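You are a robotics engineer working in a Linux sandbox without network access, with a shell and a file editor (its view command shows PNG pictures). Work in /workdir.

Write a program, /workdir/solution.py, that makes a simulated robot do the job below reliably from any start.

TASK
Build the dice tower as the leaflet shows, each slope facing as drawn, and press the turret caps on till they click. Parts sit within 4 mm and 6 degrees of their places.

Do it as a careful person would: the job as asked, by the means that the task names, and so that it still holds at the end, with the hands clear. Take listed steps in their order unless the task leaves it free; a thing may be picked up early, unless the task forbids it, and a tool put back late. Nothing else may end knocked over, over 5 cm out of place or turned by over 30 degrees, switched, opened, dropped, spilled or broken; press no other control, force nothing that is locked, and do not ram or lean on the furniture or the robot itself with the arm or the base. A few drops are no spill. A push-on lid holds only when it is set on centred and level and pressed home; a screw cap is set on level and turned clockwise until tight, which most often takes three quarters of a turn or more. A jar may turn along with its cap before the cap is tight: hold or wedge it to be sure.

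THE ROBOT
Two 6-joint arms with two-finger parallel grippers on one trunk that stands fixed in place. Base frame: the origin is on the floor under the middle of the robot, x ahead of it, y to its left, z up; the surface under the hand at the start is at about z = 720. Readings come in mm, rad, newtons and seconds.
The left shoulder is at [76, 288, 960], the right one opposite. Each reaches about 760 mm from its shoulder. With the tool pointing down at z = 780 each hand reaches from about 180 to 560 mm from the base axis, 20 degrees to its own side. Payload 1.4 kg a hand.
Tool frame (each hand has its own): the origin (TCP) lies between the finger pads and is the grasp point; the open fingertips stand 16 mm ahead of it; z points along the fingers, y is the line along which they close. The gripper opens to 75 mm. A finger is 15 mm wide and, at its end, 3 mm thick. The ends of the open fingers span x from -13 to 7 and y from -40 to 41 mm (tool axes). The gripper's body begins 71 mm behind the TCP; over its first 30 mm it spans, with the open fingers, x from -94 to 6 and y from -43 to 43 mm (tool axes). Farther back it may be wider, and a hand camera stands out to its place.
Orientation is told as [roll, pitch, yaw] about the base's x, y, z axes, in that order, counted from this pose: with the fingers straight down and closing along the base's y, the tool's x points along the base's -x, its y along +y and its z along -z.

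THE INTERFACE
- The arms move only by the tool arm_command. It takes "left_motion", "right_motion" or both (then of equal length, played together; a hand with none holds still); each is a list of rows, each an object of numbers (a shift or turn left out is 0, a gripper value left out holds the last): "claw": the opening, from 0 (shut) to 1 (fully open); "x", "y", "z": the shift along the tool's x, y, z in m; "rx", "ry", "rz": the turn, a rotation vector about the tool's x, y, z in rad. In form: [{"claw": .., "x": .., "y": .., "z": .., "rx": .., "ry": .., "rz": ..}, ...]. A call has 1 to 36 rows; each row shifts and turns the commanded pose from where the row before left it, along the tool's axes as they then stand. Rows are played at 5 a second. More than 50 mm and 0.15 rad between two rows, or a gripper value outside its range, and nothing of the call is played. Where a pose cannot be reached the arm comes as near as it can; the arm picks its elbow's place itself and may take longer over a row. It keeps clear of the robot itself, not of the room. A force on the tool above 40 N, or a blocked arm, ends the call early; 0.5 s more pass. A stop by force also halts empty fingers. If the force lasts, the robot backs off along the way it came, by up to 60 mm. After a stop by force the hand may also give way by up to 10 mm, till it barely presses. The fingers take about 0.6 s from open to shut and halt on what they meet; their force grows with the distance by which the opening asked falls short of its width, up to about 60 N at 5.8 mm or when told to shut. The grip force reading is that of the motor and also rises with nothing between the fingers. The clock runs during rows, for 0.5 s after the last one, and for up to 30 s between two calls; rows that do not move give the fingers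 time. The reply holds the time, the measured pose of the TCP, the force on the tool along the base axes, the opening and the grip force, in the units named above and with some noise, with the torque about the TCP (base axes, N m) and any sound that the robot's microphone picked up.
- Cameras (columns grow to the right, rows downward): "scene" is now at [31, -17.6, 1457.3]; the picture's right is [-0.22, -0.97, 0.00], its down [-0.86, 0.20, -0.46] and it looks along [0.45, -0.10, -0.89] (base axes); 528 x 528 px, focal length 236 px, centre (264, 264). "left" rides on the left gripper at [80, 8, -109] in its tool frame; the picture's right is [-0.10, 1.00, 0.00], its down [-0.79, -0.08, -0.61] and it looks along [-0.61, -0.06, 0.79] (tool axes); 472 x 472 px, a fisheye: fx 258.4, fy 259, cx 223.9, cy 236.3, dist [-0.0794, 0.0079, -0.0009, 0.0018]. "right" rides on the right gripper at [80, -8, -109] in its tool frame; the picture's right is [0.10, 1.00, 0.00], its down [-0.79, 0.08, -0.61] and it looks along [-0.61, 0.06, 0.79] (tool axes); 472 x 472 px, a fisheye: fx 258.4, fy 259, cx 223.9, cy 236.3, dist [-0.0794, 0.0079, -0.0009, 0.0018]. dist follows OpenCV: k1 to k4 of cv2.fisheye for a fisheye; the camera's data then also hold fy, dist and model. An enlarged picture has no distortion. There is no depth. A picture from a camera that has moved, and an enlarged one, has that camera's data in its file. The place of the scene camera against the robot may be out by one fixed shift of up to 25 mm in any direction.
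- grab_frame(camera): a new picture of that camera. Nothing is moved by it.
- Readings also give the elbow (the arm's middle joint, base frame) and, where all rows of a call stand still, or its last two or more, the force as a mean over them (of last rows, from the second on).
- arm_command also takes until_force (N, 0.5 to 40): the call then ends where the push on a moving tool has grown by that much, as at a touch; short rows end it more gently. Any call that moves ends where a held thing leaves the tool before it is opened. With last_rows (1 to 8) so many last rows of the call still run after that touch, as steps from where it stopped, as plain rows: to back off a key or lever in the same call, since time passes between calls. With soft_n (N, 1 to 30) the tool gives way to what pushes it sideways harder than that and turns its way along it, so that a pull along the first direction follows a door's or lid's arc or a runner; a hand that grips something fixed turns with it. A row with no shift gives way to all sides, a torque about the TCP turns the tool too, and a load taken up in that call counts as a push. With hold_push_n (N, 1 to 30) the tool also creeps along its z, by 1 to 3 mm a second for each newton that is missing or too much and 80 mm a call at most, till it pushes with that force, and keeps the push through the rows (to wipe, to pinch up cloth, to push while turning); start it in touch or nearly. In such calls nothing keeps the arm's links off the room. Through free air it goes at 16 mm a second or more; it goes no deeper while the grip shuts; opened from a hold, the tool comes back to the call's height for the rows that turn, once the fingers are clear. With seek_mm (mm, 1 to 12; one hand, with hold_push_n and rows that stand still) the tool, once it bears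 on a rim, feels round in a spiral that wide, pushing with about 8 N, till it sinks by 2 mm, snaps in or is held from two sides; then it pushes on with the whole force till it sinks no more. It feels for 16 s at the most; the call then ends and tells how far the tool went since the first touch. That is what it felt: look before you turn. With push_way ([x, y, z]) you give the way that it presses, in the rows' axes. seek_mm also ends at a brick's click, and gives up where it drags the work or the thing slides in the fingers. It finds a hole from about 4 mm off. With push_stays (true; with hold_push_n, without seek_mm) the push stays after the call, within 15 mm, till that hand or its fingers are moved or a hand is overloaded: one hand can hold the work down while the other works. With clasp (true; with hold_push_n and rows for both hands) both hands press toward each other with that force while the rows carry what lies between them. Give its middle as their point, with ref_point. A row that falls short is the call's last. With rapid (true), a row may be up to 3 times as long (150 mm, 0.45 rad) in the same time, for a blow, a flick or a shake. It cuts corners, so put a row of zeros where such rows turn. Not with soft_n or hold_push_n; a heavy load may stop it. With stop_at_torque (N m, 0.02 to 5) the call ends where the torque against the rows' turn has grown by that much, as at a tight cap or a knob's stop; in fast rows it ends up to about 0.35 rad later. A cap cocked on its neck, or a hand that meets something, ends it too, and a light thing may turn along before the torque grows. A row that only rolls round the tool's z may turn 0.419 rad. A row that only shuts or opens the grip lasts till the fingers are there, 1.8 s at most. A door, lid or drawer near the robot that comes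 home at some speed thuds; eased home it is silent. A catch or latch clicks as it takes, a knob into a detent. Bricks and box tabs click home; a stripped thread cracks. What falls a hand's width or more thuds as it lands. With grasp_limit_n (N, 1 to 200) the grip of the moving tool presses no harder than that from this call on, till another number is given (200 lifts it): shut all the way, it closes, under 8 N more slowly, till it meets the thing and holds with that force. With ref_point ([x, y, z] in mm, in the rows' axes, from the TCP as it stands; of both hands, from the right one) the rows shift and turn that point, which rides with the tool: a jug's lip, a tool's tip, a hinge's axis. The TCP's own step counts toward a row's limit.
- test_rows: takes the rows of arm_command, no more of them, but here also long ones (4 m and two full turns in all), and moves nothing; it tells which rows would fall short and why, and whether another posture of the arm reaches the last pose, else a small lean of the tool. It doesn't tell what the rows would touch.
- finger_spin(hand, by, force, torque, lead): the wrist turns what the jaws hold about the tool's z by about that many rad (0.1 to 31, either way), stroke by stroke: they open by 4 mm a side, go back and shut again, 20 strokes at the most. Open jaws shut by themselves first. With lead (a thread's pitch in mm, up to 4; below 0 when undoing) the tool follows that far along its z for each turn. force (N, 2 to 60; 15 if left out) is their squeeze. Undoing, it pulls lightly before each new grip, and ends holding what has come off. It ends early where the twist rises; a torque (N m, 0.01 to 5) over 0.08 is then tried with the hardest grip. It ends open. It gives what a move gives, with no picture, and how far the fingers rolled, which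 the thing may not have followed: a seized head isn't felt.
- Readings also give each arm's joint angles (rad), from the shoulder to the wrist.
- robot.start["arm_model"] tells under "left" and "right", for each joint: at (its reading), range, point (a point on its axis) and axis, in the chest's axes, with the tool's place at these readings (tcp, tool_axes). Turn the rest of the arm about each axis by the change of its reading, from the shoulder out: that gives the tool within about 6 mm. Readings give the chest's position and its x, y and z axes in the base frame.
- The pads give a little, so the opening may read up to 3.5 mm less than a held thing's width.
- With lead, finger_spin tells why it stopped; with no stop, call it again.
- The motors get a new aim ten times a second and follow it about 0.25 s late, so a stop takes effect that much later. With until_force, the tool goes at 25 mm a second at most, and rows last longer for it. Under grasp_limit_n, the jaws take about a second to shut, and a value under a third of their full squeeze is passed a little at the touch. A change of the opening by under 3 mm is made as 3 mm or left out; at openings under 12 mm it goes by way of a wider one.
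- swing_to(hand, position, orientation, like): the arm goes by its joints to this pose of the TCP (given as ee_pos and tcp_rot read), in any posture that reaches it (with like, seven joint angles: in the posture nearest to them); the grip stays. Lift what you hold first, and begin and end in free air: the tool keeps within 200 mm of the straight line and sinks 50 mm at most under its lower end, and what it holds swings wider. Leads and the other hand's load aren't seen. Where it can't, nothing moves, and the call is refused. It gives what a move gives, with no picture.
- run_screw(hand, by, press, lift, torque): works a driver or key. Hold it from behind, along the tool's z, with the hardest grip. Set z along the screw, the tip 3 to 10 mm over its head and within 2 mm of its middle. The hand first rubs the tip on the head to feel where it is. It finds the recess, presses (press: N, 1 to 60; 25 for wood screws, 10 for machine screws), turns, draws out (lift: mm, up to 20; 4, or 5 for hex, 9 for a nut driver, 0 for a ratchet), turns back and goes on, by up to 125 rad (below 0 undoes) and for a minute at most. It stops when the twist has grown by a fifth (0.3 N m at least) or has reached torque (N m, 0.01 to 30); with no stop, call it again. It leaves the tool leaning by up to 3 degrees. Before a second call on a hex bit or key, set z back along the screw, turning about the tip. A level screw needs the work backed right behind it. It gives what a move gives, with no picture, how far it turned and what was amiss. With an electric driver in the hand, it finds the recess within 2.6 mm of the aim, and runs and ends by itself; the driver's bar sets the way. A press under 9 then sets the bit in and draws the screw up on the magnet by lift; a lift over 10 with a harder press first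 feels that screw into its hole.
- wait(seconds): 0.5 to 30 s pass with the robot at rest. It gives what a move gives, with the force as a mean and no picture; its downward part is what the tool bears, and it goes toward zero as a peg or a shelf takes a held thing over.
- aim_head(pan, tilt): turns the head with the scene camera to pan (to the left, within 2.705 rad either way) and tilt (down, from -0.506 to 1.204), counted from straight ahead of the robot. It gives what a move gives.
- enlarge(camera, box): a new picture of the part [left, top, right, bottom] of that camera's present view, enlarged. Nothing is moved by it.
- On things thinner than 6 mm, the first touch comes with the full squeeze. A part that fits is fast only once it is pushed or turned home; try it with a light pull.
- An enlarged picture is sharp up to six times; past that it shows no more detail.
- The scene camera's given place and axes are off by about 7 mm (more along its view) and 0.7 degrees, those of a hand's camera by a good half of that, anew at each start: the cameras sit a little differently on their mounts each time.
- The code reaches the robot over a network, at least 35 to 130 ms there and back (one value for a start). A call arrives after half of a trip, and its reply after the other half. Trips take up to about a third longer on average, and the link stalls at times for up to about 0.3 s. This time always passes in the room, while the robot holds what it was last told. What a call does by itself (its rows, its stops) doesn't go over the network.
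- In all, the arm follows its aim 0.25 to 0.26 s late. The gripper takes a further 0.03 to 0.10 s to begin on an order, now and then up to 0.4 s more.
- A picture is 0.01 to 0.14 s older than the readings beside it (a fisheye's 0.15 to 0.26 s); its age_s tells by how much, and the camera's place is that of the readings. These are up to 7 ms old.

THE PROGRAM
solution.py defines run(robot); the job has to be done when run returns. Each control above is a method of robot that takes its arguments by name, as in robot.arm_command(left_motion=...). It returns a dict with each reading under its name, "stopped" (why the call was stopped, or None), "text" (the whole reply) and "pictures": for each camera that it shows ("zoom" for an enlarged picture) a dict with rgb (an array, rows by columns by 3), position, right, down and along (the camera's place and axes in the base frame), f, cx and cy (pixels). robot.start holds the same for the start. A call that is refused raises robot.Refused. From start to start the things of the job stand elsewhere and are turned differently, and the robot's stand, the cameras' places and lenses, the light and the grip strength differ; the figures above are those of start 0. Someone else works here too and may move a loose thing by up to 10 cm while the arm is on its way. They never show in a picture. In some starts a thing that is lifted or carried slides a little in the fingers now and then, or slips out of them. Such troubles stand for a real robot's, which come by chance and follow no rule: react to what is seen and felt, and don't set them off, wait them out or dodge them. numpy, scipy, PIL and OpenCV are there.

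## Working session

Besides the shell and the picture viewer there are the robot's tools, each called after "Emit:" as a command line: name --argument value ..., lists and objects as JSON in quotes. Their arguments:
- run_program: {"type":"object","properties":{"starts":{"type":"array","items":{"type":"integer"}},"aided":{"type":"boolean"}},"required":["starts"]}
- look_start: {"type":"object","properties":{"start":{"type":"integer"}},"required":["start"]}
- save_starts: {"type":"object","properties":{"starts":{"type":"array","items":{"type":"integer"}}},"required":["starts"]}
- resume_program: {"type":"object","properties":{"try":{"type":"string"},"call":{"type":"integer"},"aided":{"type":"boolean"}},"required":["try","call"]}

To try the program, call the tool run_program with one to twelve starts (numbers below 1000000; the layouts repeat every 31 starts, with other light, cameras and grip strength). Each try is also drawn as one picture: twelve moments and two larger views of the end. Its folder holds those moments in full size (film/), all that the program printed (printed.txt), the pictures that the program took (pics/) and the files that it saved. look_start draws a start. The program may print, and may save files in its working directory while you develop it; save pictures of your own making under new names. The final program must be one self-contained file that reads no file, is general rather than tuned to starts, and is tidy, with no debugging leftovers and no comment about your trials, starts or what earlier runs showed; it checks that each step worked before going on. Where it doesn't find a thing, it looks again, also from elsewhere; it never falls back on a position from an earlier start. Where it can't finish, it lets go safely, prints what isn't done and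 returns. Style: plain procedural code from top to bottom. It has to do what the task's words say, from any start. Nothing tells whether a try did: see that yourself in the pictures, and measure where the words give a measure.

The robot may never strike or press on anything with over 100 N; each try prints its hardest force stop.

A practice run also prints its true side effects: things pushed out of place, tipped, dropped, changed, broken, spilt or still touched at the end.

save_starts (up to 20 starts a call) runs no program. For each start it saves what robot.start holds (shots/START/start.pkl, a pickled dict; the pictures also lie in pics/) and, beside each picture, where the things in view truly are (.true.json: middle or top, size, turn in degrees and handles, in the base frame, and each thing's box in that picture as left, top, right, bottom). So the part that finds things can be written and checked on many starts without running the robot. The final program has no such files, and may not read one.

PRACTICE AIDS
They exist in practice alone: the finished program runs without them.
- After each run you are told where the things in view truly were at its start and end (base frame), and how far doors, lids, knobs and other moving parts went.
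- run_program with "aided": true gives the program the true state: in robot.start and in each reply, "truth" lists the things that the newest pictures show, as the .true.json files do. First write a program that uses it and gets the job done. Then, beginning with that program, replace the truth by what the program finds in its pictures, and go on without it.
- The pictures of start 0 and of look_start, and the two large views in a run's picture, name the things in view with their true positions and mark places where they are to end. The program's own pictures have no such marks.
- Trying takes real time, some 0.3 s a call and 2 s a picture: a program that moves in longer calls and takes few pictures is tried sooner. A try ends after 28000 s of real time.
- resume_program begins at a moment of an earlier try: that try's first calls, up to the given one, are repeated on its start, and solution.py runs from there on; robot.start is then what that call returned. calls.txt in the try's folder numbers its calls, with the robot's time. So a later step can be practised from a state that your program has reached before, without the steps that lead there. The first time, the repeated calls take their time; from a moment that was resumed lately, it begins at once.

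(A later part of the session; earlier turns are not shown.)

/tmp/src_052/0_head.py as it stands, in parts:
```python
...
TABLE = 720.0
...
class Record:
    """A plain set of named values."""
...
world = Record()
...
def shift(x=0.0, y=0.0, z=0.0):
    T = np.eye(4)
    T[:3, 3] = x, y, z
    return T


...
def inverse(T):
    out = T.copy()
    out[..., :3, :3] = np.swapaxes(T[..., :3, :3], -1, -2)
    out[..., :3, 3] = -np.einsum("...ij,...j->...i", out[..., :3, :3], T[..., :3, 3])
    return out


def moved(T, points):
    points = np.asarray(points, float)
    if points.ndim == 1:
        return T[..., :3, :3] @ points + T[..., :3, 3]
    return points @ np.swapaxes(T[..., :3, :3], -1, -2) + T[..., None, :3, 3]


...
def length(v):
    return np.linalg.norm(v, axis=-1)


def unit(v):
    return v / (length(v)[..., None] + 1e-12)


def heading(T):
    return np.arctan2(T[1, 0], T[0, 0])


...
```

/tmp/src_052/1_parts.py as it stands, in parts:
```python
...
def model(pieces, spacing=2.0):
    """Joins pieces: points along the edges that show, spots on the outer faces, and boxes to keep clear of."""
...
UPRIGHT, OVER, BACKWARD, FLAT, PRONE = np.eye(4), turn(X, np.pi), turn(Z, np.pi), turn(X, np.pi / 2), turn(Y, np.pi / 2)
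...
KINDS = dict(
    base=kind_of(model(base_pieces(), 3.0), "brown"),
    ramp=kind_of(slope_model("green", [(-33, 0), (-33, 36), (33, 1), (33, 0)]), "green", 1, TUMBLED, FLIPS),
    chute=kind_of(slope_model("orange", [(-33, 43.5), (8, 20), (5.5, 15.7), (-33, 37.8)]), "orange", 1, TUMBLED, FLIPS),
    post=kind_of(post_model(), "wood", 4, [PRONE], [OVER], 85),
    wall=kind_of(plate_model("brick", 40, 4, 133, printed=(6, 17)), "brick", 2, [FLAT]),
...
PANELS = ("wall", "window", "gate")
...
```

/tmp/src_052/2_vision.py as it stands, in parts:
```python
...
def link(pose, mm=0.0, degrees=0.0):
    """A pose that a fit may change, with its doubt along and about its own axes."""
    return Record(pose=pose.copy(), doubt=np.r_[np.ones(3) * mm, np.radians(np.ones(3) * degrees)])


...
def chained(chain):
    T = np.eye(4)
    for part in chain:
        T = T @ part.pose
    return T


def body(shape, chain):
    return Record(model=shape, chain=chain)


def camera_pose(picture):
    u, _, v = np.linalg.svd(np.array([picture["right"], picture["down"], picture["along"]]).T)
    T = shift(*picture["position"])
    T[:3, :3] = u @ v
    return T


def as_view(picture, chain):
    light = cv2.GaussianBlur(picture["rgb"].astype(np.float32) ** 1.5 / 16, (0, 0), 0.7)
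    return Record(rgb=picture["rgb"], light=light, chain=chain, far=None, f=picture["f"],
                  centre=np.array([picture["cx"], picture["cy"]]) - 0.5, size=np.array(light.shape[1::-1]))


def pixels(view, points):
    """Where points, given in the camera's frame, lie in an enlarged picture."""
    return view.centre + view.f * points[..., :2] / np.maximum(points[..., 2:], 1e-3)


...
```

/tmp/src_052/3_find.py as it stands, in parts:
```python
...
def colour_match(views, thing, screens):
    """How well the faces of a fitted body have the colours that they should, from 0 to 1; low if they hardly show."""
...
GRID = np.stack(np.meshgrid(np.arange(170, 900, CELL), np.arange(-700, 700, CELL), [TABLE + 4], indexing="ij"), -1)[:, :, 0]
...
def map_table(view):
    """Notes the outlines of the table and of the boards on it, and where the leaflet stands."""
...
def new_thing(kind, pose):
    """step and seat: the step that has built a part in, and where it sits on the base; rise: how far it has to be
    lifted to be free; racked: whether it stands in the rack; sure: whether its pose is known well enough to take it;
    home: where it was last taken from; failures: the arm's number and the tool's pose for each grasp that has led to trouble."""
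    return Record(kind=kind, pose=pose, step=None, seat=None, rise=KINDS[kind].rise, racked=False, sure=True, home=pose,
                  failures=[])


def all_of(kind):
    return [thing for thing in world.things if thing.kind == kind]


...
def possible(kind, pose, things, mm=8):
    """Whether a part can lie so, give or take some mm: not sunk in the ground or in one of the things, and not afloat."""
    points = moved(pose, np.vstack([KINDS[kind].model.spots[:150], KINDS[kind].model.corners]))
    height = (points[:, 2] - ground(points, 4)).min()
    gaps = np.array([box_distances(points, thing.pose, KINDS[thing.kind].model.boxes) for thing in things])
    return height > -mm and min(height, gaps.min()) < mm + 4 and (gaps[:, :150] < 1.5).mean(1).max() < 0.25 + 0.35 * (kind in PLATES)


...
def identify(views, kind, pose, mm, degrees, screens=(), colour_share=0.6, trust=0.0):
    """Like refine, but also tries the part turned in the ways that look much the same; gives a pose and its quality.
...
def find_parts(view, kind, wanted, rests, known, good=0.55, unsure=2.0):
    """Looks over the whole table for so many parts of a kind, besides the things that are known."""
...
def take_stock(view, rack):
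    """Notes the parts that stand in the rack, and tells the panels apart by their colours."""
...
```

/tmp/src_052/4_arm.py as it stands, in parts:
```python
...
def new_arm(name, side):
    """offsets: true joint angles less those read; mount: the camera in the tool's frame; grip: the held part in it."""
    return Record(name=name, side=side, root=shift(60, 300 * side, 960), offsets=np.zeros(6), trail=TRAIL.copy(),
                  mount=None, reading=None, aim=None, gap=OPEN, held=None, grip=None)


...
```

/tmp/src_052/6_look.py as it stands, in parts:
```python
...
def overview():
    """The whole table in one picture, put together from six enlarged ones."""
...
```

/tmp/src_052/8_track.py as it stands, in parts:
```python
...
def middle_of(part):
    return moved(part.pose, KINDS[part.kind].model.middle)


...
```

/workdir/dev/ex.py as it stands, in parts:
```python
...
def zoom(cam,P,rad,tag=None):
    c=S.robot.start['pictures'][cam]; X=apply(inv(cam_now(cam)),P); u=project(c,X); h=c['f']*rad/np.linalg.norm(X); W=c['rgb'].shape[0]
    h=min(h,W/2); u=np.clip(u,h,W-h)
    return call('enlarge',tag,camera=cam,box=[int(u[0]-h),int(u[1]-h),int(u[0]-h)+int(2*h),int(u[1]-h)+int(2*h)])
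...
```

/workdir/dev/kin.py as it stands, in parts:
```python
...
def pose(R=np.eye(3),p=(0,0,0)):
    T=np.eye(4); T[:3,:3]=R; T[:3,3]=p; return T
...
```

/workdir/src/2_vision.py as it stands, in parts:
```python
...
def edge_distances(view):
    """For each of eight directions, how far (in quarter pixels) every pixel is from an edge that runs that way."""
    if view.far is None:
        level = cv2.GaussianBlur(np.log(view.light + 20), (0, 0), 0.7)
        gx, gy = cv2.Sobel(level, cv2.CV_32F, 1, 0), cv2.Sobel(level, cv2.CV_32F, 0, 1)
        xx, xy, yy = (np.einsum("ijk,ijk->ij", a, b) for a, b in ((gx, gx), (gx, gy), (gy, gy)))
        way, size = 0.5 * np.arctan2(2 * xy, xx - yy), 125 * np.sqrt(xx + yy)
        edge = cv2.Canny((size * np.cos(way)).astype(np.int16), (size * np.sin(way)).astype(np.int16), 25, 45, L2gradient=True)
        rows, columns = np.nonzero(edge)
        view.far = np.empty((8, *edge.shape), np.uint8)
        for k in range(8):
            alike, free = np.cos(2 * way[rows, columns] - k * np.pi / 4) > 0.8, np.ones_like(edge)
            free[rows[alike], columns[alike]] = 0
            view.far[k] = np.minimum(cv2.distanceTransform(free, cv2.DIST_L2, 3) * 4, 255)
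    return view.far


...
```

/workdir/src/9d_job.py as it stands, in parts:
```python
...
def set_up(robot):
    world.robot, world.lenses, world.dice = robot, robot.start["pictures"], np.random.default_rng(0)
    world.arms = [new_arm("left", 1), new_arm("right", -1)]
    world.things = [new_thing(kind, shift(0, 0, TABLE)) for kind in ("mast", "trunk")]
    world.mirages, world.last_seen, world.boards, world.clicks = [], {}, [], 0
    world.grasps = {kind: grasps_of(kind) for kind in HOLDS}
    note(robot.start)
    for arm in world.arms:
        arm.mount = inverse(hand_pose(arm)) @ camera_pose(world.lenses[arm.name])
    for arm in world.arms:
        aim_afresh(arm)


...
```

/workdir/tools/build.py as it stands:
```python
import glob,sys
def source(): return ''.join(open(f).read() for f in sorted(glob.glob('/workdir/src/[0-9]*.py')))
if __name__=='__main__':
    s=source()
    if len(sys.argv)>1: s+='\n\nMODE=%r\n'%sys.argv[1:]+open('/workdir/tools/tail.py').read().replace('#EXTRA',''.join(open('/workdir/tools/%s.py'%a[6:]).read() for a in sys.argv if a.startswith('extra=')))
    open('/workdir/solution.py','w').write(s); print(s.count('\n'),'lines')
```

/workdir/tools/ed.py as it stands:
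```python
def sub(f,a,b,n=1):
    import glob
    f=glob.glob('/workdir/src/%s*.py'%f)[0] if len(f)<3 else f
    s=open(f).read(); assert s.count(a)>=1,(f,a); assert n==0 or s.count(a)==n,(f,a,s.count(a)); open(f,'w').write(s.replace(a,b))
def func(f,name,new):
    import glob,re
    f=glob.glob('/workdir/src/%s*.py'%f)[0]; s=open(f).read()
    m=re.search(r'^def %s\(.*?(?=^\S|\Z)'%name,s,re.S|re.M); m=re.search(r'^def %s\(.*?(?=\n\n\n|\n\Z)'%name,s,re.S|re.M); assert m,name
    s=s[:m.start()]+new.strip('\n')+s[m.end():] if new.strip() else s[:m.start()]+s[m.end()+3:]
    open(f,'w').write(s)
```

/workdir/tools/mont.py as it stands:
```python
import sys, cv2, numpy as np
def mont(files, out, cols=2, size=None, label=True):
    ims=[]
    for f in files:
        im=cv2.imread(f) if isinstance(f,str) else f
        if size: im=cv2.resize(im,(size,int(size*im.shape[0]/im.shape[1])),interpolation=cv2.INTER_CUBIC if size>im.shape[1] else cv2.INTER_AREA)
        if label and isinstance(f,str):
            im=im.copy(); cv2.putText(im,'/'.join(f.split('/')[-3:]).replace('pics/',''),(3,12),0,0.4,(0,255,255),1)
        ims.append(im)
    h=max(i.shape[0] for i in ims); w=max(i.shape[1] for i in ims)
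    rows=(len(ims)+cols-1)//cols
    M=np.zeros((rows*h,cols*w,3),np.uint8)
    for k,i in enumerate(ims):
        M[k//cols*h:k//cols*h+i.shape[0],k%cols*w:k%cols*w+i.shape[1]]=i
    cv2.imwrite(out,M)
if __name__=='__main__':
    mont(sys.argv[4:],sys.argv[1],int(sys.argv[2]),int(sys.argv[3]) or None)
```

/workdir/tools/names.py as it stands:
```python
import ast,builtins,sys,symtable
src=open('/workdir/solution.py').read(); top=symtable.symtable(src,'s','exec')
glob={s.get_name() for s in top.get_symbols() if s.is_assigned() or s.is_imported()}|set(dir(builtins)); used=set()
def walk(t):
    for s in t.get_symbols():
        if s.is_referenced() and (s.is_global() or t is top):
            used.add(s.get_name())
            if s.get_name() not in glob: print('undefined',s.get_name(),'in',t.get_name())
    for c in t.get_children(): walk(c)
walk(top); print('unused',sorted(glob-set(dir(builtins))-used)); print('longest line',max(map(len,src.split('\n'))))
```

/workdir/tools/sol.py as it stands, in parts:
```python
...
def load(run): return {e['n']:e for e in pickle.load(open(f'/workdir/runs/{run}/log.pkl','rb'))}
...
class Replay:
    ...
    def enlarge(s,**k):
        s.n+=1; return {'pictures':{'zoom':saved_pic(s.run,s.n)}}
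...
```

View /workdir/runs/052_start121/film.png

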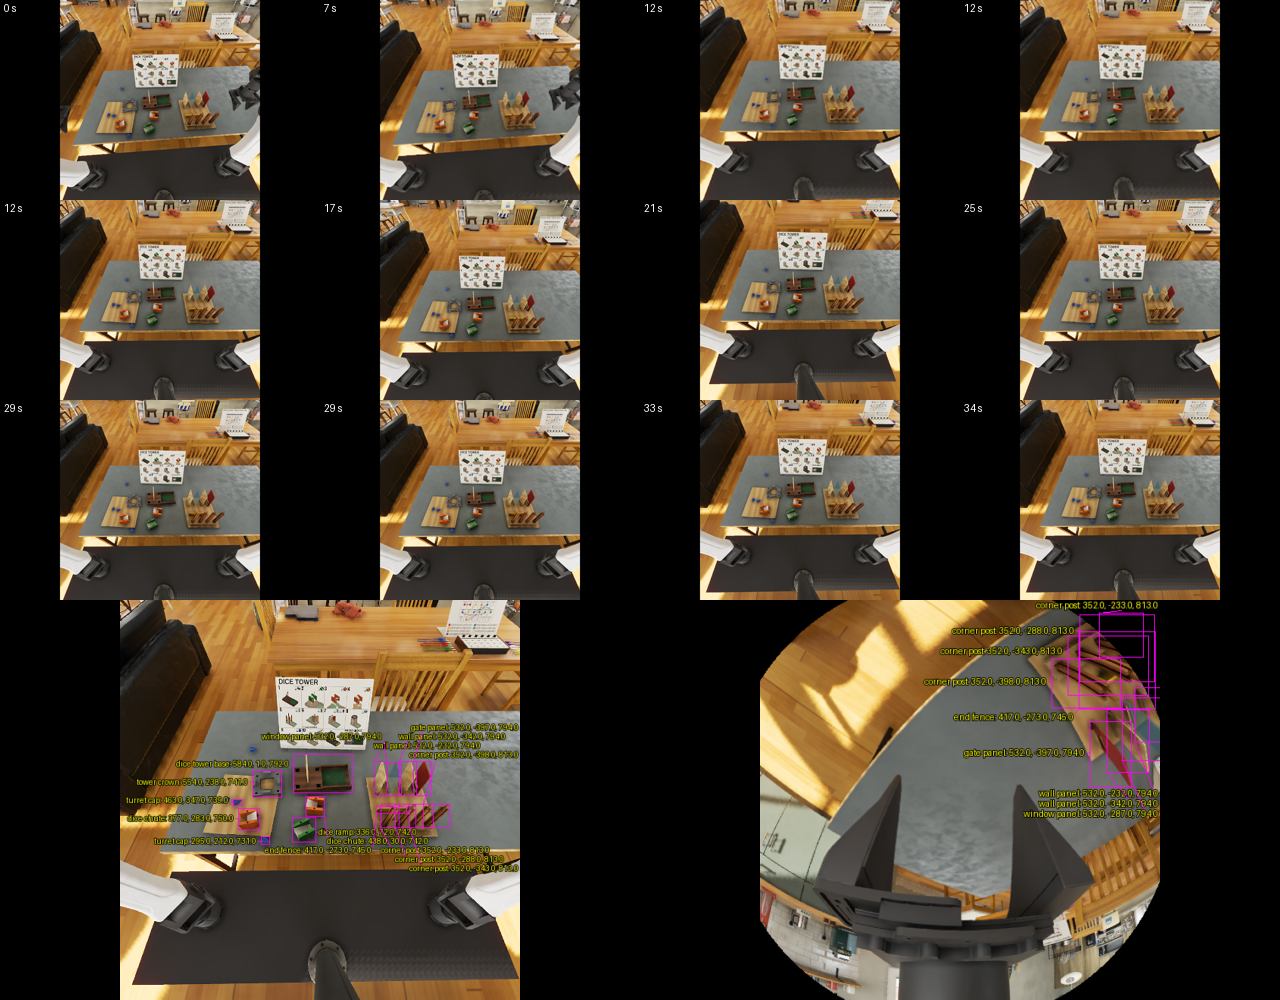

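```bash
cd /workdir/tools && cat > fs.py <<'EOF'
from sol import *
import sol
def first_view(run,k=0):
    files=sorted(glob.glob(f'/workdir/runs/{run}/pics/*_scene.json'),key=lambda f:int(os.path.basename(f).split('_')[0]))[1:]
    n=int(os.path.basename(files[k]).split('_')[0]); sc=json.load(open(files[k]))
    T=[]
    for j in range(1,7):
        p=f'/workdir/runs/{run}/pics/%03d_zoom'%(n+j); c=json.load(open(p+'.json')); c['rgb']=cv2.imread(p+'.png')[:,:,::-1].copy(); T.append(c)
    it=iter(T); sol.enlarged=lambda *a,**k: next(it)
    world.head=camera_pose(sc); world.things=[new_thing(kind,shift(0,0,TABLE)) for kind in ('mast','trunk')]; world.mirages=[]; world.boards=[]; world.dice=np.random.default_rng(0)
    return overview()
if __name__=='__main__':
  run=sys.argv[1]
  _id=sol.identify
  def idd(views,kind,pose,mm,deg,screens=(),*a):
    r=_id(views,kind,pose,mm,deg,screens,*a); b=body(KINDS[kind].model,[link(r[0])])
    print('  ',kind,moved(r[0],KINDS[kind].model.middle).round(),'%.0f'%np.degrees(heading(r[0])),'q %.2f col %.2f'%(r[1],colour_match(views,b,screens)),possible(kind,r[0],world.things,36)); return r
  sol.identify=idd
  for k in (0,1):
    v=first_view(run,k); map_table(v)
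    for kind in ('base','full_rack'): print(kind,len(find_parts(v,kind,1,[UPRIGHT],world.things,unsure=12)))
  cv2.imwrite('/tmp/ov121.png',v.rgb[:,:,::-1])
EOF
timeout 100 python3 fs.py 052_start121; sed -n 1,40p ../src/2_vision.py; grep -n "full_rack" -B3 -A8 ../src/1_parts.py; ls ../runs | wc -l; ls -d ../runs/*/pics | wc -l
```

```text
   base [507. -17. 812.] -79 q 0.16 col 0.26 True
   base [480.  -5. 802.] -98 q 0.12 col 0.21 True
base 0
   full_rack [ 450. -217.  809.] 1 q 0.26 col 0.30 True
   full_rack [ 426. -212.  814.] -10 q 0.13 col 0.34 True
   full_rack [ 483. -218.  818.] -23 q 0.13 col 0.29 True
   full_rack [ 439. -189.  808.] 23 q 0.14 col 0.27 True
   full_rack [ 394. -208.  812.] -10 q 0.12 col 0.39 True
full_rack 0
base 0
   full_rack [ 450. -217.  809.] 1 q 0.26 col 0.31 True
   full_rack [ 466. -196.  814.] -17 q 0.12 col 0.24 True
   full_rack [ 421. -214.  818.] -13 q 0.12 col 0.39 True
   full_rack [ 478. -203.  803.] -18 q 0.11 col 0.23 True
   full_rack [ 434. -187.  822.] 17 q 0.13 col 0.29 True
full_rack 0


# ---------------------------------------------------------------- fitting models to pictures

def link(pose, mm=0.0, degrees=0.0):
    """A pose that a fit may change, with its doubt along and about its own axes."""
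    return Record(pose=pose.copy(), doubt=np.r_[np.ones(3) * mm, np.radians(np.ones(3) * degrees)])


def hinge(pose, point, mm, degrees, axes=np.eye(4)):
    """A chain for a pose that is in doubt about a given point, along and about the axes of the room or of another pose."""
    frame = shift(*point - axes[:3, 3]) @ axes
    return [link(frame, mm, degrees), link(np.linalg.solve(frame, pose))]


def chained(chain):
    T = np.eye(4)
    for part in chain:
        T = T @ part.pose
    return T


def body(shape, chain):
    return Record(model=shape, chain=chain)


def camera_pose(picture):
    u, _, v = np.linalg.svd(np.array([picture["right"], picture["down"], picture["along"]]).T)
    T = shift(*picture["position"])
    T[:3, :3] = u @ v
    return T


def as_view(picture, chain):
    light = cv2.GaussianBlur(picture["rgb"].astype(np.float32) ** 1.5 / 16, (0, 0), 0.7)
    return Record(rgb=picture["rgb"], light=light, chain=chain, far=None, f=picture["f"],
                  centre=np.array([picture["cx"], picture["cy"]]) - 0.5, size=np.array(light.shape[1::-1]))


def pixels(view, points):
191-SLOTS = (82.5, 27.5, -27.5, -82.5)
192-STOCK = ([("post", shift(0, y, BOARD)) for y in SLOTS] + [("wall", shift(180, y, BOARD)) for y in SLOTS]
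193-         + [("fence", shift(65, 42.5, BOARD) @ turn(Z, np.pi / 2))])
194:KINDS.update(rack=kind_of(rack_model([]), "board"), full_rack=kind_of(rack_model(STOCK), "board"),
195-             leaflet=kind_of(model([block((19 * k, 170), (-215, 215), (33 * k, 33 * k + 33)) for k in range(8)], 50)),
196-             mast=kind_of(model([block((-60, 70), (-50, 50), (0, 800))], 50), berth=25),
197-             trunk=kind_of(model([block((-100, 165), (-520, 520), (65, 160))], 100), berth=10),
198-             clutter=kind_of(model([block((180, 900), (-700, 700), (0, 160))], 200)),
199-             hand=kind_of(hand_model(), berth=25),
200-             finger_a=kind_of(finger_model(-1), berth=25), finger_b=kind_of(finger_model(1), berth=25),
201-             wrist=kind_of(model([block((-126, 11), (-44, 44), (-86, 44))], 50), berth=20),
202-             limb=kind_of(model([block((-45, 45), (-45, 45), (-30, 280))], 50), berth=25))
202
120
```

View /tmp/ov121.png

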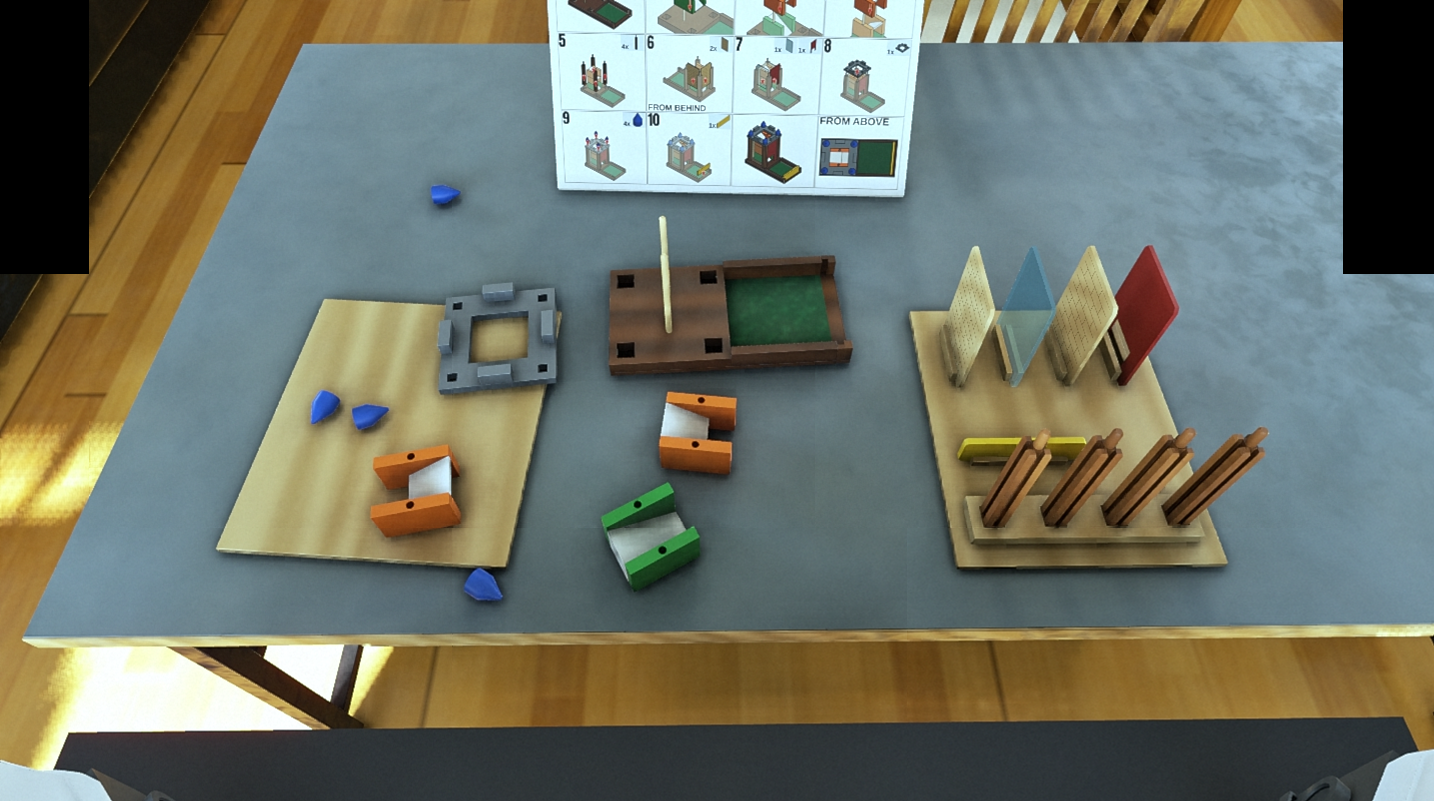

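```bash
cd /workdir/tools && sed -n 1,28p ../src/6_look.py; python3 - <<'EOF'
s=open('fs.py').read()
s=s.replace("it=iter(T); sol.enlarged=lambda *a,**k: next(it)","it=iter(T); world.robot=Record(enlarge=lambda **k:{'pictures':{'zoom':next(it)}}); sc['rgb']=cv2.imread(files[k][:-5]+'.png')[:,:,::-1].copy(); world.lenses={'scene':sc}")
open('fs.py','w').write(s.replace("map_table(v)\n","map_table(v); print(world.table.round().tolist(),[t.pose[:2,3] for t in all_of('leaflet')])\n"))
EOF
timeout 100 python3 fs.py 052_start121; ls ../runs | tr '\n' ' '; ls ../shots | tr '\n' ' '
```

```text
# ---------------------------------------------------------------- taking pictures

def enlarged(camera, pose, points, radius):
    """An enlarged picture of what lies within a radius of some points, from a camera at this pose."""
    lens, local = world.lenses[camera], moved(inverse(pose), np.atleast_2d(points))
    angles = np.arctan2(length(local[:, :2]), local[:, 2])
    spread = angles * np.polyval([*lens["dist"][::-1], 1], angles ** 2) if "dist" in lens else np.tan(angles)
    places = (lens["cx"], lens["cy"]) + lens["f"] * spread[:, None] * unit(local[:, :2])
    margins, size = lens["f"] * radius / length(local)[:, None], len(lens["rgb"])
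    low, high = (places - margins).min(0), (places + margins).max(0)
    half = int(np.clip((high - low).max() / 2, size / 12, size / 3))
    left, top = np.clip((low + high) / 2, half, size - half).astype(int) - half
    box = [int(left), int(top), int(left) + 2 * half, int(top) + 2 * half]
    return world.robot.enlarge(camera=camera, box=box)["pictures"]["zoom"]


def hand_view(arm, points, radius, mm=0.0, degrees=0.0):
    pose = hand_pose(arm) @ arm.mount
    return as_view(enlarged(arm.name, pose, points, radius), hinge(pose, np.atleast_2d(points).mean(0), mm, degrees))


def head_view(point, radius, mm=0.0, degrees=0.0):
    return as_view(enlarged("scene", world.head, point, radius), hinge(world.head, point, mm, degrees))


def overview():
[[[530.0, -144.0]], [[502.0, -20.0]], [[498.0, -16.0]], [[382.0, 28.0]], [[358.0, 28.0]], [[278.0, 24.0]], [[270.0, 16.0]], [[270.0, 4.0]], [[318.0, -168.0]], [[338.0, -200.0]], [[354.0, -204.0]], [[386.0, -204.0]], [[522.0, -200.0]], [[526.0, -184.0]], [[530.0, -152.0]]] [array([765.63, -13.01])]
   base [507. -17. 812.] -79 q 0.16 col 0.26 True
   base [480.  -5. 802.] -98 q 0.12 col 0.21 True
base 0
   full_rack [ 450. -217.  809.] 1 q 0.26 col 0.30 True
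   full_rack [ 426. -212.  814.] -10 q 0.13 col 0.34 True
   full_rack [ 483. -218.  818.] -23 q 0.13 col 0.29 True
   full_rack [ 439. -189.  808.] 23 q 0.14 col 0.27 True
   full_rack [ 394. -208.  812.] -10 q 0.12 col 0.39 True
full_rack 0
[[[526.0, -156.0]], [[502.0, -24.0]], [[498.0, -16.0]], [[390.0, -8.0]], [[362.0, -8.0]], [[354.0, -12.0]], [[318.0, -40.0]], [[306.0, -72.0]], [[306.0, -80.0]], [[310.0, -144.0]], [[322.0, -192.0]], [[342.0, -204.0]], [[410.0, -204.0]], [[526.0, -200.0]]] [array([765.5 , -15.29])]
base 0
   full_rack [ 450. -217.  809.] 1 q 0.26 col 0.31 True
   full_rack [ 466. -196.  814.] -17 q 0.12 col 0.24 True
   full_rack [ 421. -214.  818.] -13 q 0.12 col 0.39 True
   full_rack [ 478. -203.  803.] -18 q 0.11 col 0.23 True
   full_rack [ 434. -187.  822.] 17 q 0.13 col 0.29 True
full_rack 0
002_start1 003_start0 004_start11 005_start11 006_start11 006_start2 006_start8 007_start11 008_start3 008_start4 008_start6 009_start11 010_start0 011_start15 011_start2 011_start8 012_start0 012_start1 012_start2 012_start3 012_start4 012_start5 012_start6 012_start7 012_start8 012_start9 013_start0 013_start5 014_start0 014_start1 014_start2 014_start5 015_start0 016_start0 016_start1 016_start2 016_start3 016_start4 016_start5 016_start8 016_start9 017_start10 017_start11 017_start12 017_start13 017_start14 017_start15 017_start16 017_start17 017_start18 017_start19 018_start0 019_start0 020_start10 020_start13 020_start14 020_start15 020_start17 020_start18 021_start0 021_start10 021_start11 021_start12 021_start15 021_start17 021_start18 021_start2 021_start3 021_start4 021_start5 021_start8 022_start10 022_start12 022_start17 022_start2 022_start32 022_start37 022_start38 022_start40 022_start44 022_start45 022_start47 022_start50 023_start2 023_start47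 023_start50 023_start63 023_start65 023_start66 023_start67 023_start68 023_start69 023_start70 023_start71 023_start73 024_start4 025_start33 026_start67 027_start67 028_start67 029_start67 029_start73 030_start2 030_start45 030_start62 030_start68 030_start69 030_start71 030_start72 030_start74 030_start75 030_start77 030_start79 030_start80 031_start20 031_start21 031_start22 031_start23 031_start24 031_start25 031_start26 031_start27 031_start28 031_start29 031_start30 031_start76 032_start67 033_start67 034_start67 035_start67 036_start67 037_start67 038_start67 039_start67 040_start67 041_start67 043_start28 044_start67 045_start20 045_start21 045_start22 045_start23 046_start67 047_start20 047_start22 047_start24 048_start58 048_start59 048_start61 048_start81 048_start82 048_start83 048_start84 048_start85 048_start86 048_start87 048_start88 048_start91 049_start1 049_start10 049_start11 049_start13 049_start14 049_start3 049_start4 049_start6 049_start7 049_start9 050_start100 050_start101 050_start105 050_start107 050_start109 050_start111 050_start93 050_start94 050_start96 050_start97 050_start98 050_start99 051_start1 051_start12 051_start14 051_start17 051_start2 051_start20 051_start23 051_start27 051_start4 051_start5 051_start8 051_start9 052_start112 052_start113 052_start114 052_start115 052_start116 052_start117 052_start118 052_start119 052_start120 052_start121 0 1 10 11 12 13 14 15 16 17 18 19 2 28 3 4 5 59 6 7 8 9 90 world0.pkl world1.pkl world2.pkl world3.pkl world4.pkl world5.pkl world6.pkl world7.pkl world8.pkl world9.pkl 
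```

```bash
cd /workdir/tools && cat > wb.py <<'EOF'
from sol import *
seen=set(); rows=[]
def chroma(c): c=np.asarray(c,float)+5; t=c.sum(-1); return np.stack([(c[...,0]-c[...,1])/t,(c[...,1]-c[...,2])/t,np.log(t/3/94)],-1)
for d in sorted(glob.glob('/workdir/runs/*/pics')+glob.glob('/workdir/shots/*/pics'))[::-1]:
    st=int(d.split('/')[-2].split('start')[-1])
    if st in seen or not os.path.exists(d+'/000_scene.png'): continue
    seen.add(st); c=json.load(open(d+'/000_scene.json')); c['rgb']=cv2.imread(d+'/000_scene.png')[:,:,::-1]
    v=as_view(c,[link(camera_pose(c))]); G=GRID[25:150,75:-75].reshape(-1,3)
    u=np.round(pixels(v,moved(inverse(chained(v.chain)),G))).astype(int).clip(0,v.size-1); col=v.rgb[u[:,1],u[:,0]]; ch=chroma(col)
    m=np.median(ch,0)
    for _ in range(5): m=ch[length((ch-m)/(0.03,0.03,0.3))<1].mean(0)
    p=np.median(ch[ch[:,2]>np.percentile(ch[:,2],96)],0)
    rows.append((st,*m,*p,*chroma(v.rgb.mean((0,1))),d.split('/')[-2]))
R=np.array([r[:-1] for r in rows]); print(len(R),'mean',R.mean(0).round(3).tolist(),'sd',R.std(0).round(3).tolist())
k=np.argsort(-length(R[:,1:3]-(-0.01,0.02)))
for i in k[:22]: print(rows[i][-1],R[i,1:].round(3).tolist())
EOF
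timeout 100 python3 wb.py
```

```text
87 mean [60.425, -0.009, 0.019, -0.02, 0.019, 0.038, 0.721, 0.061, 0.08, 0.126] sd [38.372, 0.011, 0.008, 0.12, 0.023, 0.04, 0.148, 0.014, 0.011, 0.074]
052_start121 [-0.058, -0.016, 0.201, -0.002, 0.088, 0.659, -0.003, 0.048, 0.246]
8 [-0.039, 0.01, 0.015, 0.035, 0.114, 0.53, 0.02, 0.06, 0.173]
050_start93 [0.013, 0.036, 0.102, 0.017, 0.015, 0.933, 0.087, 0.101, 0.217]
029_start67 [0.014, 0.03, -0.237, 0.017, 0.02, 0.742, 0.079, 0.084, 0.074]
048_start86 [-0.024, -0.001, 0.083, 0.039, 0.068, 0.567, 0.051, 0.074, 0.204]
030_start62 [-0.001, 0.042, 0.046, 0.009, 0.025, 0.88, 0.074, 0.104, 0.159]
047_start22 [0.006, 0.036, -0.039, 0.018, 0.026, 0.73, 0.075, 0.087, 0.067]
050_start107 [-0.023, 0.002, 0.101, -0.004, 0.005, 0.793, 0.042, 0.061, 0.196]
051_start27 [0.009, 0.022, -0.165, 0.016, 0.017, 0.75, 0.068, 0.069, 0.01]
023_start47 [-0.025, 0.007, -0.118, -0.015, -0.006, 0.799, 0.042, 0.077, 0.138]
030_start80 [-0.028, 0.013, 0.016, -0.018, 0.0, 0.877, 0.04, 0.077, 0.155]
051_start20 [0.002, 0.034, -0.085, 0.007, 0.012, 0.885, 0.078, 0.099, 0.16]
029_start73 [0.005, 0.027, 0.094, 0.081, 0.122, 0.542, 0.085, 0.099, 0.209]
031_start26 [-0.023, 0.011, 0.053, -0.008, 0.008, 0.778, 0.041, 0.071, 0.174]
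048_start83 [-0.024, 0.013, 0.108, 0.034, 0.085, 0.604, 0.05, 0.084, 0.205]
030_start79 [-0.02, 0.009, 0.133, 0.0, 0.03, 0.799, 0.059, 0.088, 0.236]
030_start74 [0.004, 0.015, -0.229, 0.007, 0.007, 0.858, 0.07, 0.079, 0.08]
3 [0.001, 0.029, 0.003, 0.009, 0.018, 0.862, 0.073, 0.093, 0.153]
048_start61 [0.003, 0.027, -0.028, 0.014, 0.014, 0.853, 0.066, 0.077, 0.113]
052_start117 [0.004, 0.024, 0.01, 0.019, 0.023, 0.76, 0.062, 0.071, 0.169]
030_start71 [-0.02, 0.009, -0.012, 0.044, 0.097, 0.513, 0.044, 0.07, 0.143]
048_start87 [-0.006, 0.034, 0.062, 0.062, 0.125, 0.579, 0.063, 0.09, 0.192]
```

```bash
cd /workdir/tools && cat > e53.py <<'EOF'
from ed import *
func('6_','enlarged','''
def lens_places(lens, local):
    """Where points that are given in a camera's axes show in its whole picture."""
    angles = np.arctan2(length(local[:, :2]), local[:, 2])
    spread = angles * np.polyval([*lens["dist"][::-1], 1], angles ** 2) if "dist" in lens else np.tan(angles)
    return (lens["cx"], lens["cy"]) + lens["f"] * spread[:, None] * unit(local[:, :2])


def white_balance(lens):
    """The gains for red, green and blue that take a camera's colour cast out of the commonest grey, which is the table's."""
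    local = moved(inverse(camera_pose(lens)), GRID[20:150:4, 25:-25:5].reshape(-1, 3))
    u = lens_places(lens, local[unit(local)[:, 2] > 0.6]).astype(int).clip(0, len(lens["rgb"]) - 1)
    levels = np.log((cv2.blur(lens["rgb"], (3, 3))[u[:, 1], u[:, 0]] + 1.0) / TABLE_GREY)
    casts = levels - levels.mean(1, keepdims=True)
    casts = casts[(length(casts) < 0.35) & (np.abs(levels.mean(1)) < 0.6)]
    if len(casts) < 60:
        return np.ones(3)
    alike = length(casts - casts[:, None]) < 0.08
    return np.exp(-np.median(casts[alike[alike.sum(1).argmax()]], 0))


def enlarged(camera, pose, points, radius):
    """An enlarged picture of what lies within a radius of some points, from a camera at this pose."""
    lens, local = world.lenses[camera], moved(inverse(pose), np.atleast_2d(points))
    places, margins, size = lens_places(lens, local), lens["f"] * radius / length(local)[:, None], len(lens["rgb"])
    low, high = (places - margins).min(0), (places + margins).max(0)
    half = int(np.clip((high - low).max() / 2, size / 12, size / 3))
    left, top = np.clip((low + high) / 2, half, size - half).astype(int) - half
    box = [int(left), int(top), int(left) + 2 * half, int(top) + 2 * half]
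    picture = world.robot.enlarge(camera=camera, box=box)["pictures"]["zoom"]
    return dict(picture, rgb=np.minimum(picture["rgb"] * world.gains[camera] + 0.5, 255).astype(np.uint8))
''')
sub('6_','''taking pictures

''','''taking pictures

TABLE_GREY = np.array([90.0, 92.5, 87.0])


''')
sub('9d','''    world.arms = [new_arm("left", 1)''','''    world.gains = {camera: white_balance(lens) for camera, lens in world.lenses.items()}
    world.arms = [new_arm("left", 1)''')
sub('2_','np.minimum(cv2.distanceTransform(free, cv2.DIST_L2, 3) * 4, 255)','np.minimum(cv2.distanceTransform(free, cv2.DIST_L2, 3), 63.75) * 4')
EOF
python3 e53.py && cat > wb2.py <<'EOF'
from sol import *
seen=set(); rows=[]; names=[]
def rd(p): c=json.load(open(p+'.json')); c['rgb']=cv2.imread(p+'.png')[:,:,::-1].copy(); return c
def two(g): g=-np.log(g); return (g[0]-g[1])/3,(g[1]-g[2])/3
for d in sorted(glob.glob('/workdir/runs/*/pics')+glob.glob('/workdir/shots/*/pics'))[::-1]:
    st=int(d.split('/')[-2].split('start')[-1])
    if st in seen or not os.path.exists(d+'/000_left.png'): continue
    seen.add(st); names.append(d.split('/')[-2])
    rows.append([x for cam in ('scene','left','right') for x in two(white_balance(rd(d+'/000_'+cam)))])
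R=np.array(rows); print(len(R),'mean',R.mean(0).round(3).tolist(),'sd',R.std(0).round(3).tolist(),'none',(R==0).sum(0)); print(np.corrcoef(R.T))
for i in np.argsort(-np.abs(R).max(1))[:14]: print(names[i],R[i].round(3).tolist())
print(json.load(open(sorted(glob.glob('/workdir/runs/052_start120/pics/*zoom.json'))[12])).keys())
for run in ('052_start%d'%k for k in range(112,121)):
    F=sorted(glob.glob(f'/workdir/runs/{run}/pics/*zoom.png'),key=lambda f:int(os.path.basename(f).split('_')[0]))[:60]; out={'scene':[],'left':[],'right':[]}
    for f in F:
        c=rd(f[:-4]); cam='scene' if c['position'][2]>1350 and c['position'][0]<100 else 'left' if c['position'][1]>0 else 'right'
        lv=np.log((cv2.resize(c['rgb'],(30,30),interpolation=cv2.INTER_AREA).reshape(-1,3)+1.0)/TABLE_GREY); cs=lv-lv.mean(1,keepdims=True); cs=cs[(length(cs)<0.35)&(np.abs(lv.mean(1))<0.6)]
        if len(cs)>350:
            al=length(cs-cs[:,None])<0.08; out[cam].append(two(np.exp(-np.median(cs[al[al.sum(1).argmax()]],0))))
    print(run,R[names.index(run)].round(3).tolist(),[np.median(o,0).round(3).tolist() for o in out.values() if o],[np.std(o,0).round(3).tolist() for o in out.values() if o])
EOF
timeout 200 python3 wb2.py
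```

```text
87 mean [-0.001, -0.004, 0.0, -0.006, 0.001, -0.006] sd [0.011, 0.009, 0.009, 0.007, 0.013, 0.011] none [0 0 0 0 0 0]
[[1.   0.75 0.17 0.14 0.18 0.17]
 [0.75 1.   0.21 0.33 0.24 0.29]
 [0.17 0.21 1.   0.77 0.15 0.09]
 [0.14 0.33 0.77 1.   0.14 0.21]
 [0.18 0.24 0.15 0.14 1.   0.8 ]
 [0.17 0.29 0.09 0.21 0.8  1.  ]]
052_start113 [-0.001, -0.004, -0.001, -0.003, -0.085, -0.051]
052_start121 [-0.057, -0.041, 0.003, -0.004, -0.011, -0.013]
050_start105 [-0.003, -0.007, 0.0, -0.005, 0.043, 0.021]
050_start98 [0.006, -0.0, 0.037, 0.017, 0.011, -0.003]
8 [-0.033, -0.013, -0.005, 0.002, 0.006, -0.002]
031_start25 [-0.001, -0.007, 0.003, -0.009, 0.031, 0.018]
030_start72 [0.004, -0.007, -0.002, -0.009, 0.002, 0.028]
048_start91 [-0.007, -0.01, 0.015, -0.006, -0.002, -0.027]
048_start86 [-0.02, -0.027, -0.027, -0.024, -0.015, -0.015]
023_start65 [-0.005, -0.003, -0.018, -0.01, 0.024, 0.008]
28 [-0.005, -0.007, -0.021, -0.024, -0.004, -0.016]
050_start93 [0.024, 0.015, 0.019, 0.005, 0.006, -0.001]
030_start71 [-0.016, -0.017, 0.004, -0.008, -0.005, -0.023]
047_start22 [0.015, 0.013, 0.007, 0.003, 0.023, 0.006]
dict_keys(['position', 'right', 'down', 'along', 'f', 'cx', 'cy', 'age_s'])
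052_start112 [0.004, -0.009, -0.009, -0.012, -0.006, -0.013] [[0.004, -0.011], [-0.008, -0.003], [-0.003, -0.004]] [[0.006, 0.006], [0.018, 0.013], [0.004, 0.007]]
052_start113 [-0.001, -0.004, -0.001, -0.003, -0.085, -0.051] [[0.002, -0.001], [-0.003, 0.003], [-0.087, -0.045]] [[0.004, 0.005], [0.03, 0.045], [0.041, 0.027]]
052_start114 [0.003, -0.005, -0.001, -0.0, 0.001, -0.007] [[0.003, -0.003], [-0.006, 0.004], [0.002, 0.005]] [[0.003, 0.005], [0.005, 0.006], [0.003, 0.008]]
052_start115 [-0.002, -0.01, -0.002, -0.014, -0.01, -0.012] [[-0.002, -0.005], [-0.006, -0.006], [-0.006, -0.006]] [[0.003, 0.007], [0.004, 0.006], [0.003, 0.005]]
052_start116 [-0.004, -0.016, -0.006, -0.01, -0.006, -0.011] [[0.0, -0.011], [0.002, -0.001], [0.002, 0.004]] [[0.005, 0.005], [0.006, 0.005], [0.005, 0.006]]
052_start117 [0.01, -0.0, 0.006, -0.01, -0.005, -0.013] [[0.012, 0.003], [0.007, -0.002], [0.002, 0.0]] [[0.006, 0.008], [0.01, 0.01], [0.007, 0.006]]
052_start118 [-0.008, 0.001, -0.006, -0.015, 0.003, -0.004] [[-0.008, 0.002], [-0.012, -0.015], [-0.0, -0.004]] [[0.006, 0.006], [0.01, 0.004], [0.006, 0.006]]
052_start119 [-0.0, 0.0, 0.006, -0.001, 0.008, 0.001] [[0.0, 0.002], [0.005, 0.006], [0.008, 0.009]] [[0.003, 0.006], [0.004, 0.005], [0.002, 0.005]]
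052_start120 [-0.004, -0.005, -0.001, -0.01, 0.001, -0.008] [[-0.003, -0.002], [0.0, -0.002], [-0.0, -0.002]] [[0.007, 0.005], [0.007, 0.004], [0.002, 0.003]]
```

```bash
cd /workdir/tools && python3 - <<'EOF'
from ed import *
sub('6_','[90.0, 92.5, 87.0]','[90.0, 92.5, 88.0]')
sub('6_','length(casts) < 0.35','length(casts) < 0.45')
s=open('fs.py').read()
s=s.replace("world.lenses={'scene':sc}","world.lenses={'scene':sc}; p0=f'/workdir/runs/{run}/pics/000_scene'; world.gains={'scene':white_balance(dict(json.load(open(p0+'.json')),rgb=cv2.imread(p0+'.png')[:,:,::-1].copy()))}")
s=s[:s.index("if __name__")]+'''for run in sys.argv[1:]:
    v=first_view(run); map_table(v); found=[p for kind in ('base','full_rack') for p in find_parts(v,kind,1,[UPRIGHT],world.things,unsure=12)]
    print(run,world.gains['scene'].round(2),'table',int(cv2.contourArea(world.table)/1e3),world.table.min((0,1)),[(middle_of(p).round().tolist(),round(np.degrees(heading(p.pose))),round(identify([v],p.kind,p.pose,1,1)[1],2)) for p in found],end=' ')
    rack=found[1]; rack.kind='rack'; world.things+=found; map_table(v); take_stock(v,rack); print([t.kind for t in world.things if t.kind in PANELS],len(world.boards),flush=True)
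'''
open('fs.py','w').write(s)
open('wb3.py','w').write('''
from sol import *
seen=set(); E=[]
def rd(p): c=json.load(open(p+'.json')); c['rgb']=cv2.imread(p+'.png')[:,:,::-1].copy(); return c
for d in sorted(glob.glob('/workdir/runs/*/pics'))[::-1]:
    st=int(d.split('/')[-2].split('start')[-1])%31
    if st in seen or not os.path.exists(d+'/000_left.png'): continue
    seen.add(st)
    for cam in ('scene','left','right'):
        c=rd(d+'/000_'+cam); g=white_balance(c)
        if length(np.log(g))>0.15: print('big',d,cam,g)
        for k in ((0.8,1.03,1.22),(1.22,0.98,0.82)):
            g2=white_balance(dict(c,rgb=np.minimum(c['rgb']*g*k,255).astype(np.uint8))); e=np.log(g2*k); e=length(e-e.mean()); E.append(e)
            if e>0.05: print(d,cam,k,round(e,2))
print(len(E),np.max(E))
''')
EOF
(timeout 100 python3 wb3.py > /tmp/a.txt 2>&1 & timeout 100 python3 fs.py 052_start121 052_start112 052_start116 052_start117 050_start93 050_start107 048_start86 > /tmp/b.txt 2>&1; wait); cat /tmp/a.txt /tmp/b.txt
```

```text
big /workdir/runs/052_start121/pics scene [1.16 0.98 0.88]
big /workdir/runs/052_start113/pics right [1.24 0.96 0.83]
186 0.005825352788203434
052_start121 [1.16 0.98 0.88] table 822 [ 254. -700.] [([580.0, -9.0, 791.0], -86, np.float64(0.88)), ([451.0, -327.0, 808.0], 1, np.float64(0.71))] ['wall', 'window', 'wall', 'gate'] 2
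052_start112 [0.99 1.01 0.99] table 710 [ 270. -700.] [([561.0, -150.0, 787.0], 47, np.float64(0.87)), ([463.0, -462.0, 807.0], -6, np.float64(0.73))] ['wall', 'window', 'wall', 'gate'] 2
052_start116 [1.02 1.01 0.97] table 785 [ 262. -700.] [([542.0, -88.0, 808.0], -171, np.float64(0.85)), ([441.0, -403.0, 827.0], 3, np.float64(0.71))] ['wall', 'window', 'wall', 'gate'] 2
052_start117 [0.98 1.01 1.02] table 822 [ 246. -700.] [([542.0, -79.0, 800.0], 14, np.float64(0.88)), ([442.0, -340.0, 822.0], -14, np.float64(0.72))] ['wall', 'window', 'wall', 'gate'] 2
050_start93 [0.93 1.   1.06] table 819 [ 206. -700.] [([484.0, -144.0, 789.0], -96, np.float64(0.86)), ([395.0, -431.0, 808.0], 4, np.float64(0.71))] ['wall', 'window', 'wall', 'gate'] 2
050_start107 [1.05 1.   0.95] table 790 [ 246. -700.] [([545.0, -63.0, 793.0], 42, np.float64(0.87)), ([449.0, -394.0, 814.0], -12, np.float64(0.7))] ['wall', 'window', 'wall', 'gate'] 2
048_start86 [1.07 1.   0.94] table 813 [ 270. -700.] [([564.0, -54.0, 786.0], 14, np.float64(0.84)), ([463.0, -315.0, 802.0], -14, np.float64(0.73))] ['wall', 'window', 'wall', 'gate'] 2
```

```bash
cd /workdir && python3 tools/build.py && python3 tools/names.py && python3 -c "import solution" && grep -c "truth\|pickle\|imwrite\|environ" solution.py; diff /tmp/solution_052.py solution.py | head -70; cp solution.py /tmp/solution_053.py; cp -r src /tmp/src_053; df -h /workdir | tail -1
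```

```text
2627 lines
unused ['cap_hold', 'run']
longest line 134
0
495c495
<             view.far[k] = np.minimum(cv2.distanceTransform(free, cv2.DIST_L2, 3) * 4, 255)
---
>             view.far[k] = np.minimum(cv2.distanceTransform(free, cv2.DIST_L2, 3), 63.75) * 4
1260a1261,1283
> TABLE_GREY = np.array([90.0, 92.5, 88.0])
> 
> 
> def lens_places(lens, local):
>     """Where points that are given in a camera's axes show in its whole picture."""
>     angles = np.arctan2(length(local[:, :2]), local[:, 2])
>     spread = angles * np.polyval([*lens["dist"][::-1], 1], angles ** 2) if "dist" in lens else np.tan(angles)
>     return (lens["cx"], lens["cy"]) + lens["f"] * spread[:, None] * unit(local[:, :2])
> 
> 
> def white_balance(lens):
>     """The gains for red, green and blue that take a camera's colour cast out of the commonest grey, which is the table's."""
>     local = moved(inverse(camera_pose(lens)), GRID[20:150:4, 25:-25:5].reshape(-1, 3))
>     u = lens_places(lens, local[unit(local)[:, 2] > 0.6]).astype(int).clip(0, len(lens["rgb"]) - 1)
>     levels = np.log((cv2.blur(lens["rgb"], (3, 3))[u[:, 1], u[:, 0]] + 1.0) / TABLE_GREY)
>     casts = levels - levels.mean(1, keepdims=True)
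>     casts = casts[(length(casts) < 0.45) & (np.abs(levels.mean(1)) < 0.6)]
>     if len(casts) < 60:
>         return np.ones(3)
>     alike = length(casts - casts[:, None]) < 0.08
>     return np.exp(-np.median(casts[alike[alike.sum(1).argmax()]], 0))
> 
> 
1264,1267c1287
<     angles = np.arctan2(length(local[:, :2]), local[:, 2])
<     spread = angles * np.polyval([*lens["dist"][::-1], 1], angles ** 2) if "dist" in lens else np.tan(angles)
<     places = (lens["cx"], lens["cy"]) + lens["f"] * spread[:, None] * unit(local[:, :2])
<     margins, size = lens["f"] * radius / length(local)[:, None], len(lens["rgb"])
---
>     places, margins, size = lens_places(lens, local), lens["f"] * radius / length(local)[:, None], len(lens["rgb"])
1272c1292,1293
<     return world.robot.enlarge(camera=camera, box=box)["pictures"]["zoom"]
---
>     picture = world.robot.enlarge(camera=camera, box=box)["pictures"]["zoom"]
>     return dict(picture, rgb=np.minimum(picture["rgb"] * world.gains[camera] + 0.5, 255).astype(np.uint8))
2579a2601
>     world.gains = {camera: white_balance(lens) for camera, lens in world.lenses.items()}
/dev/vda        252G   14G   68G  17% /
```

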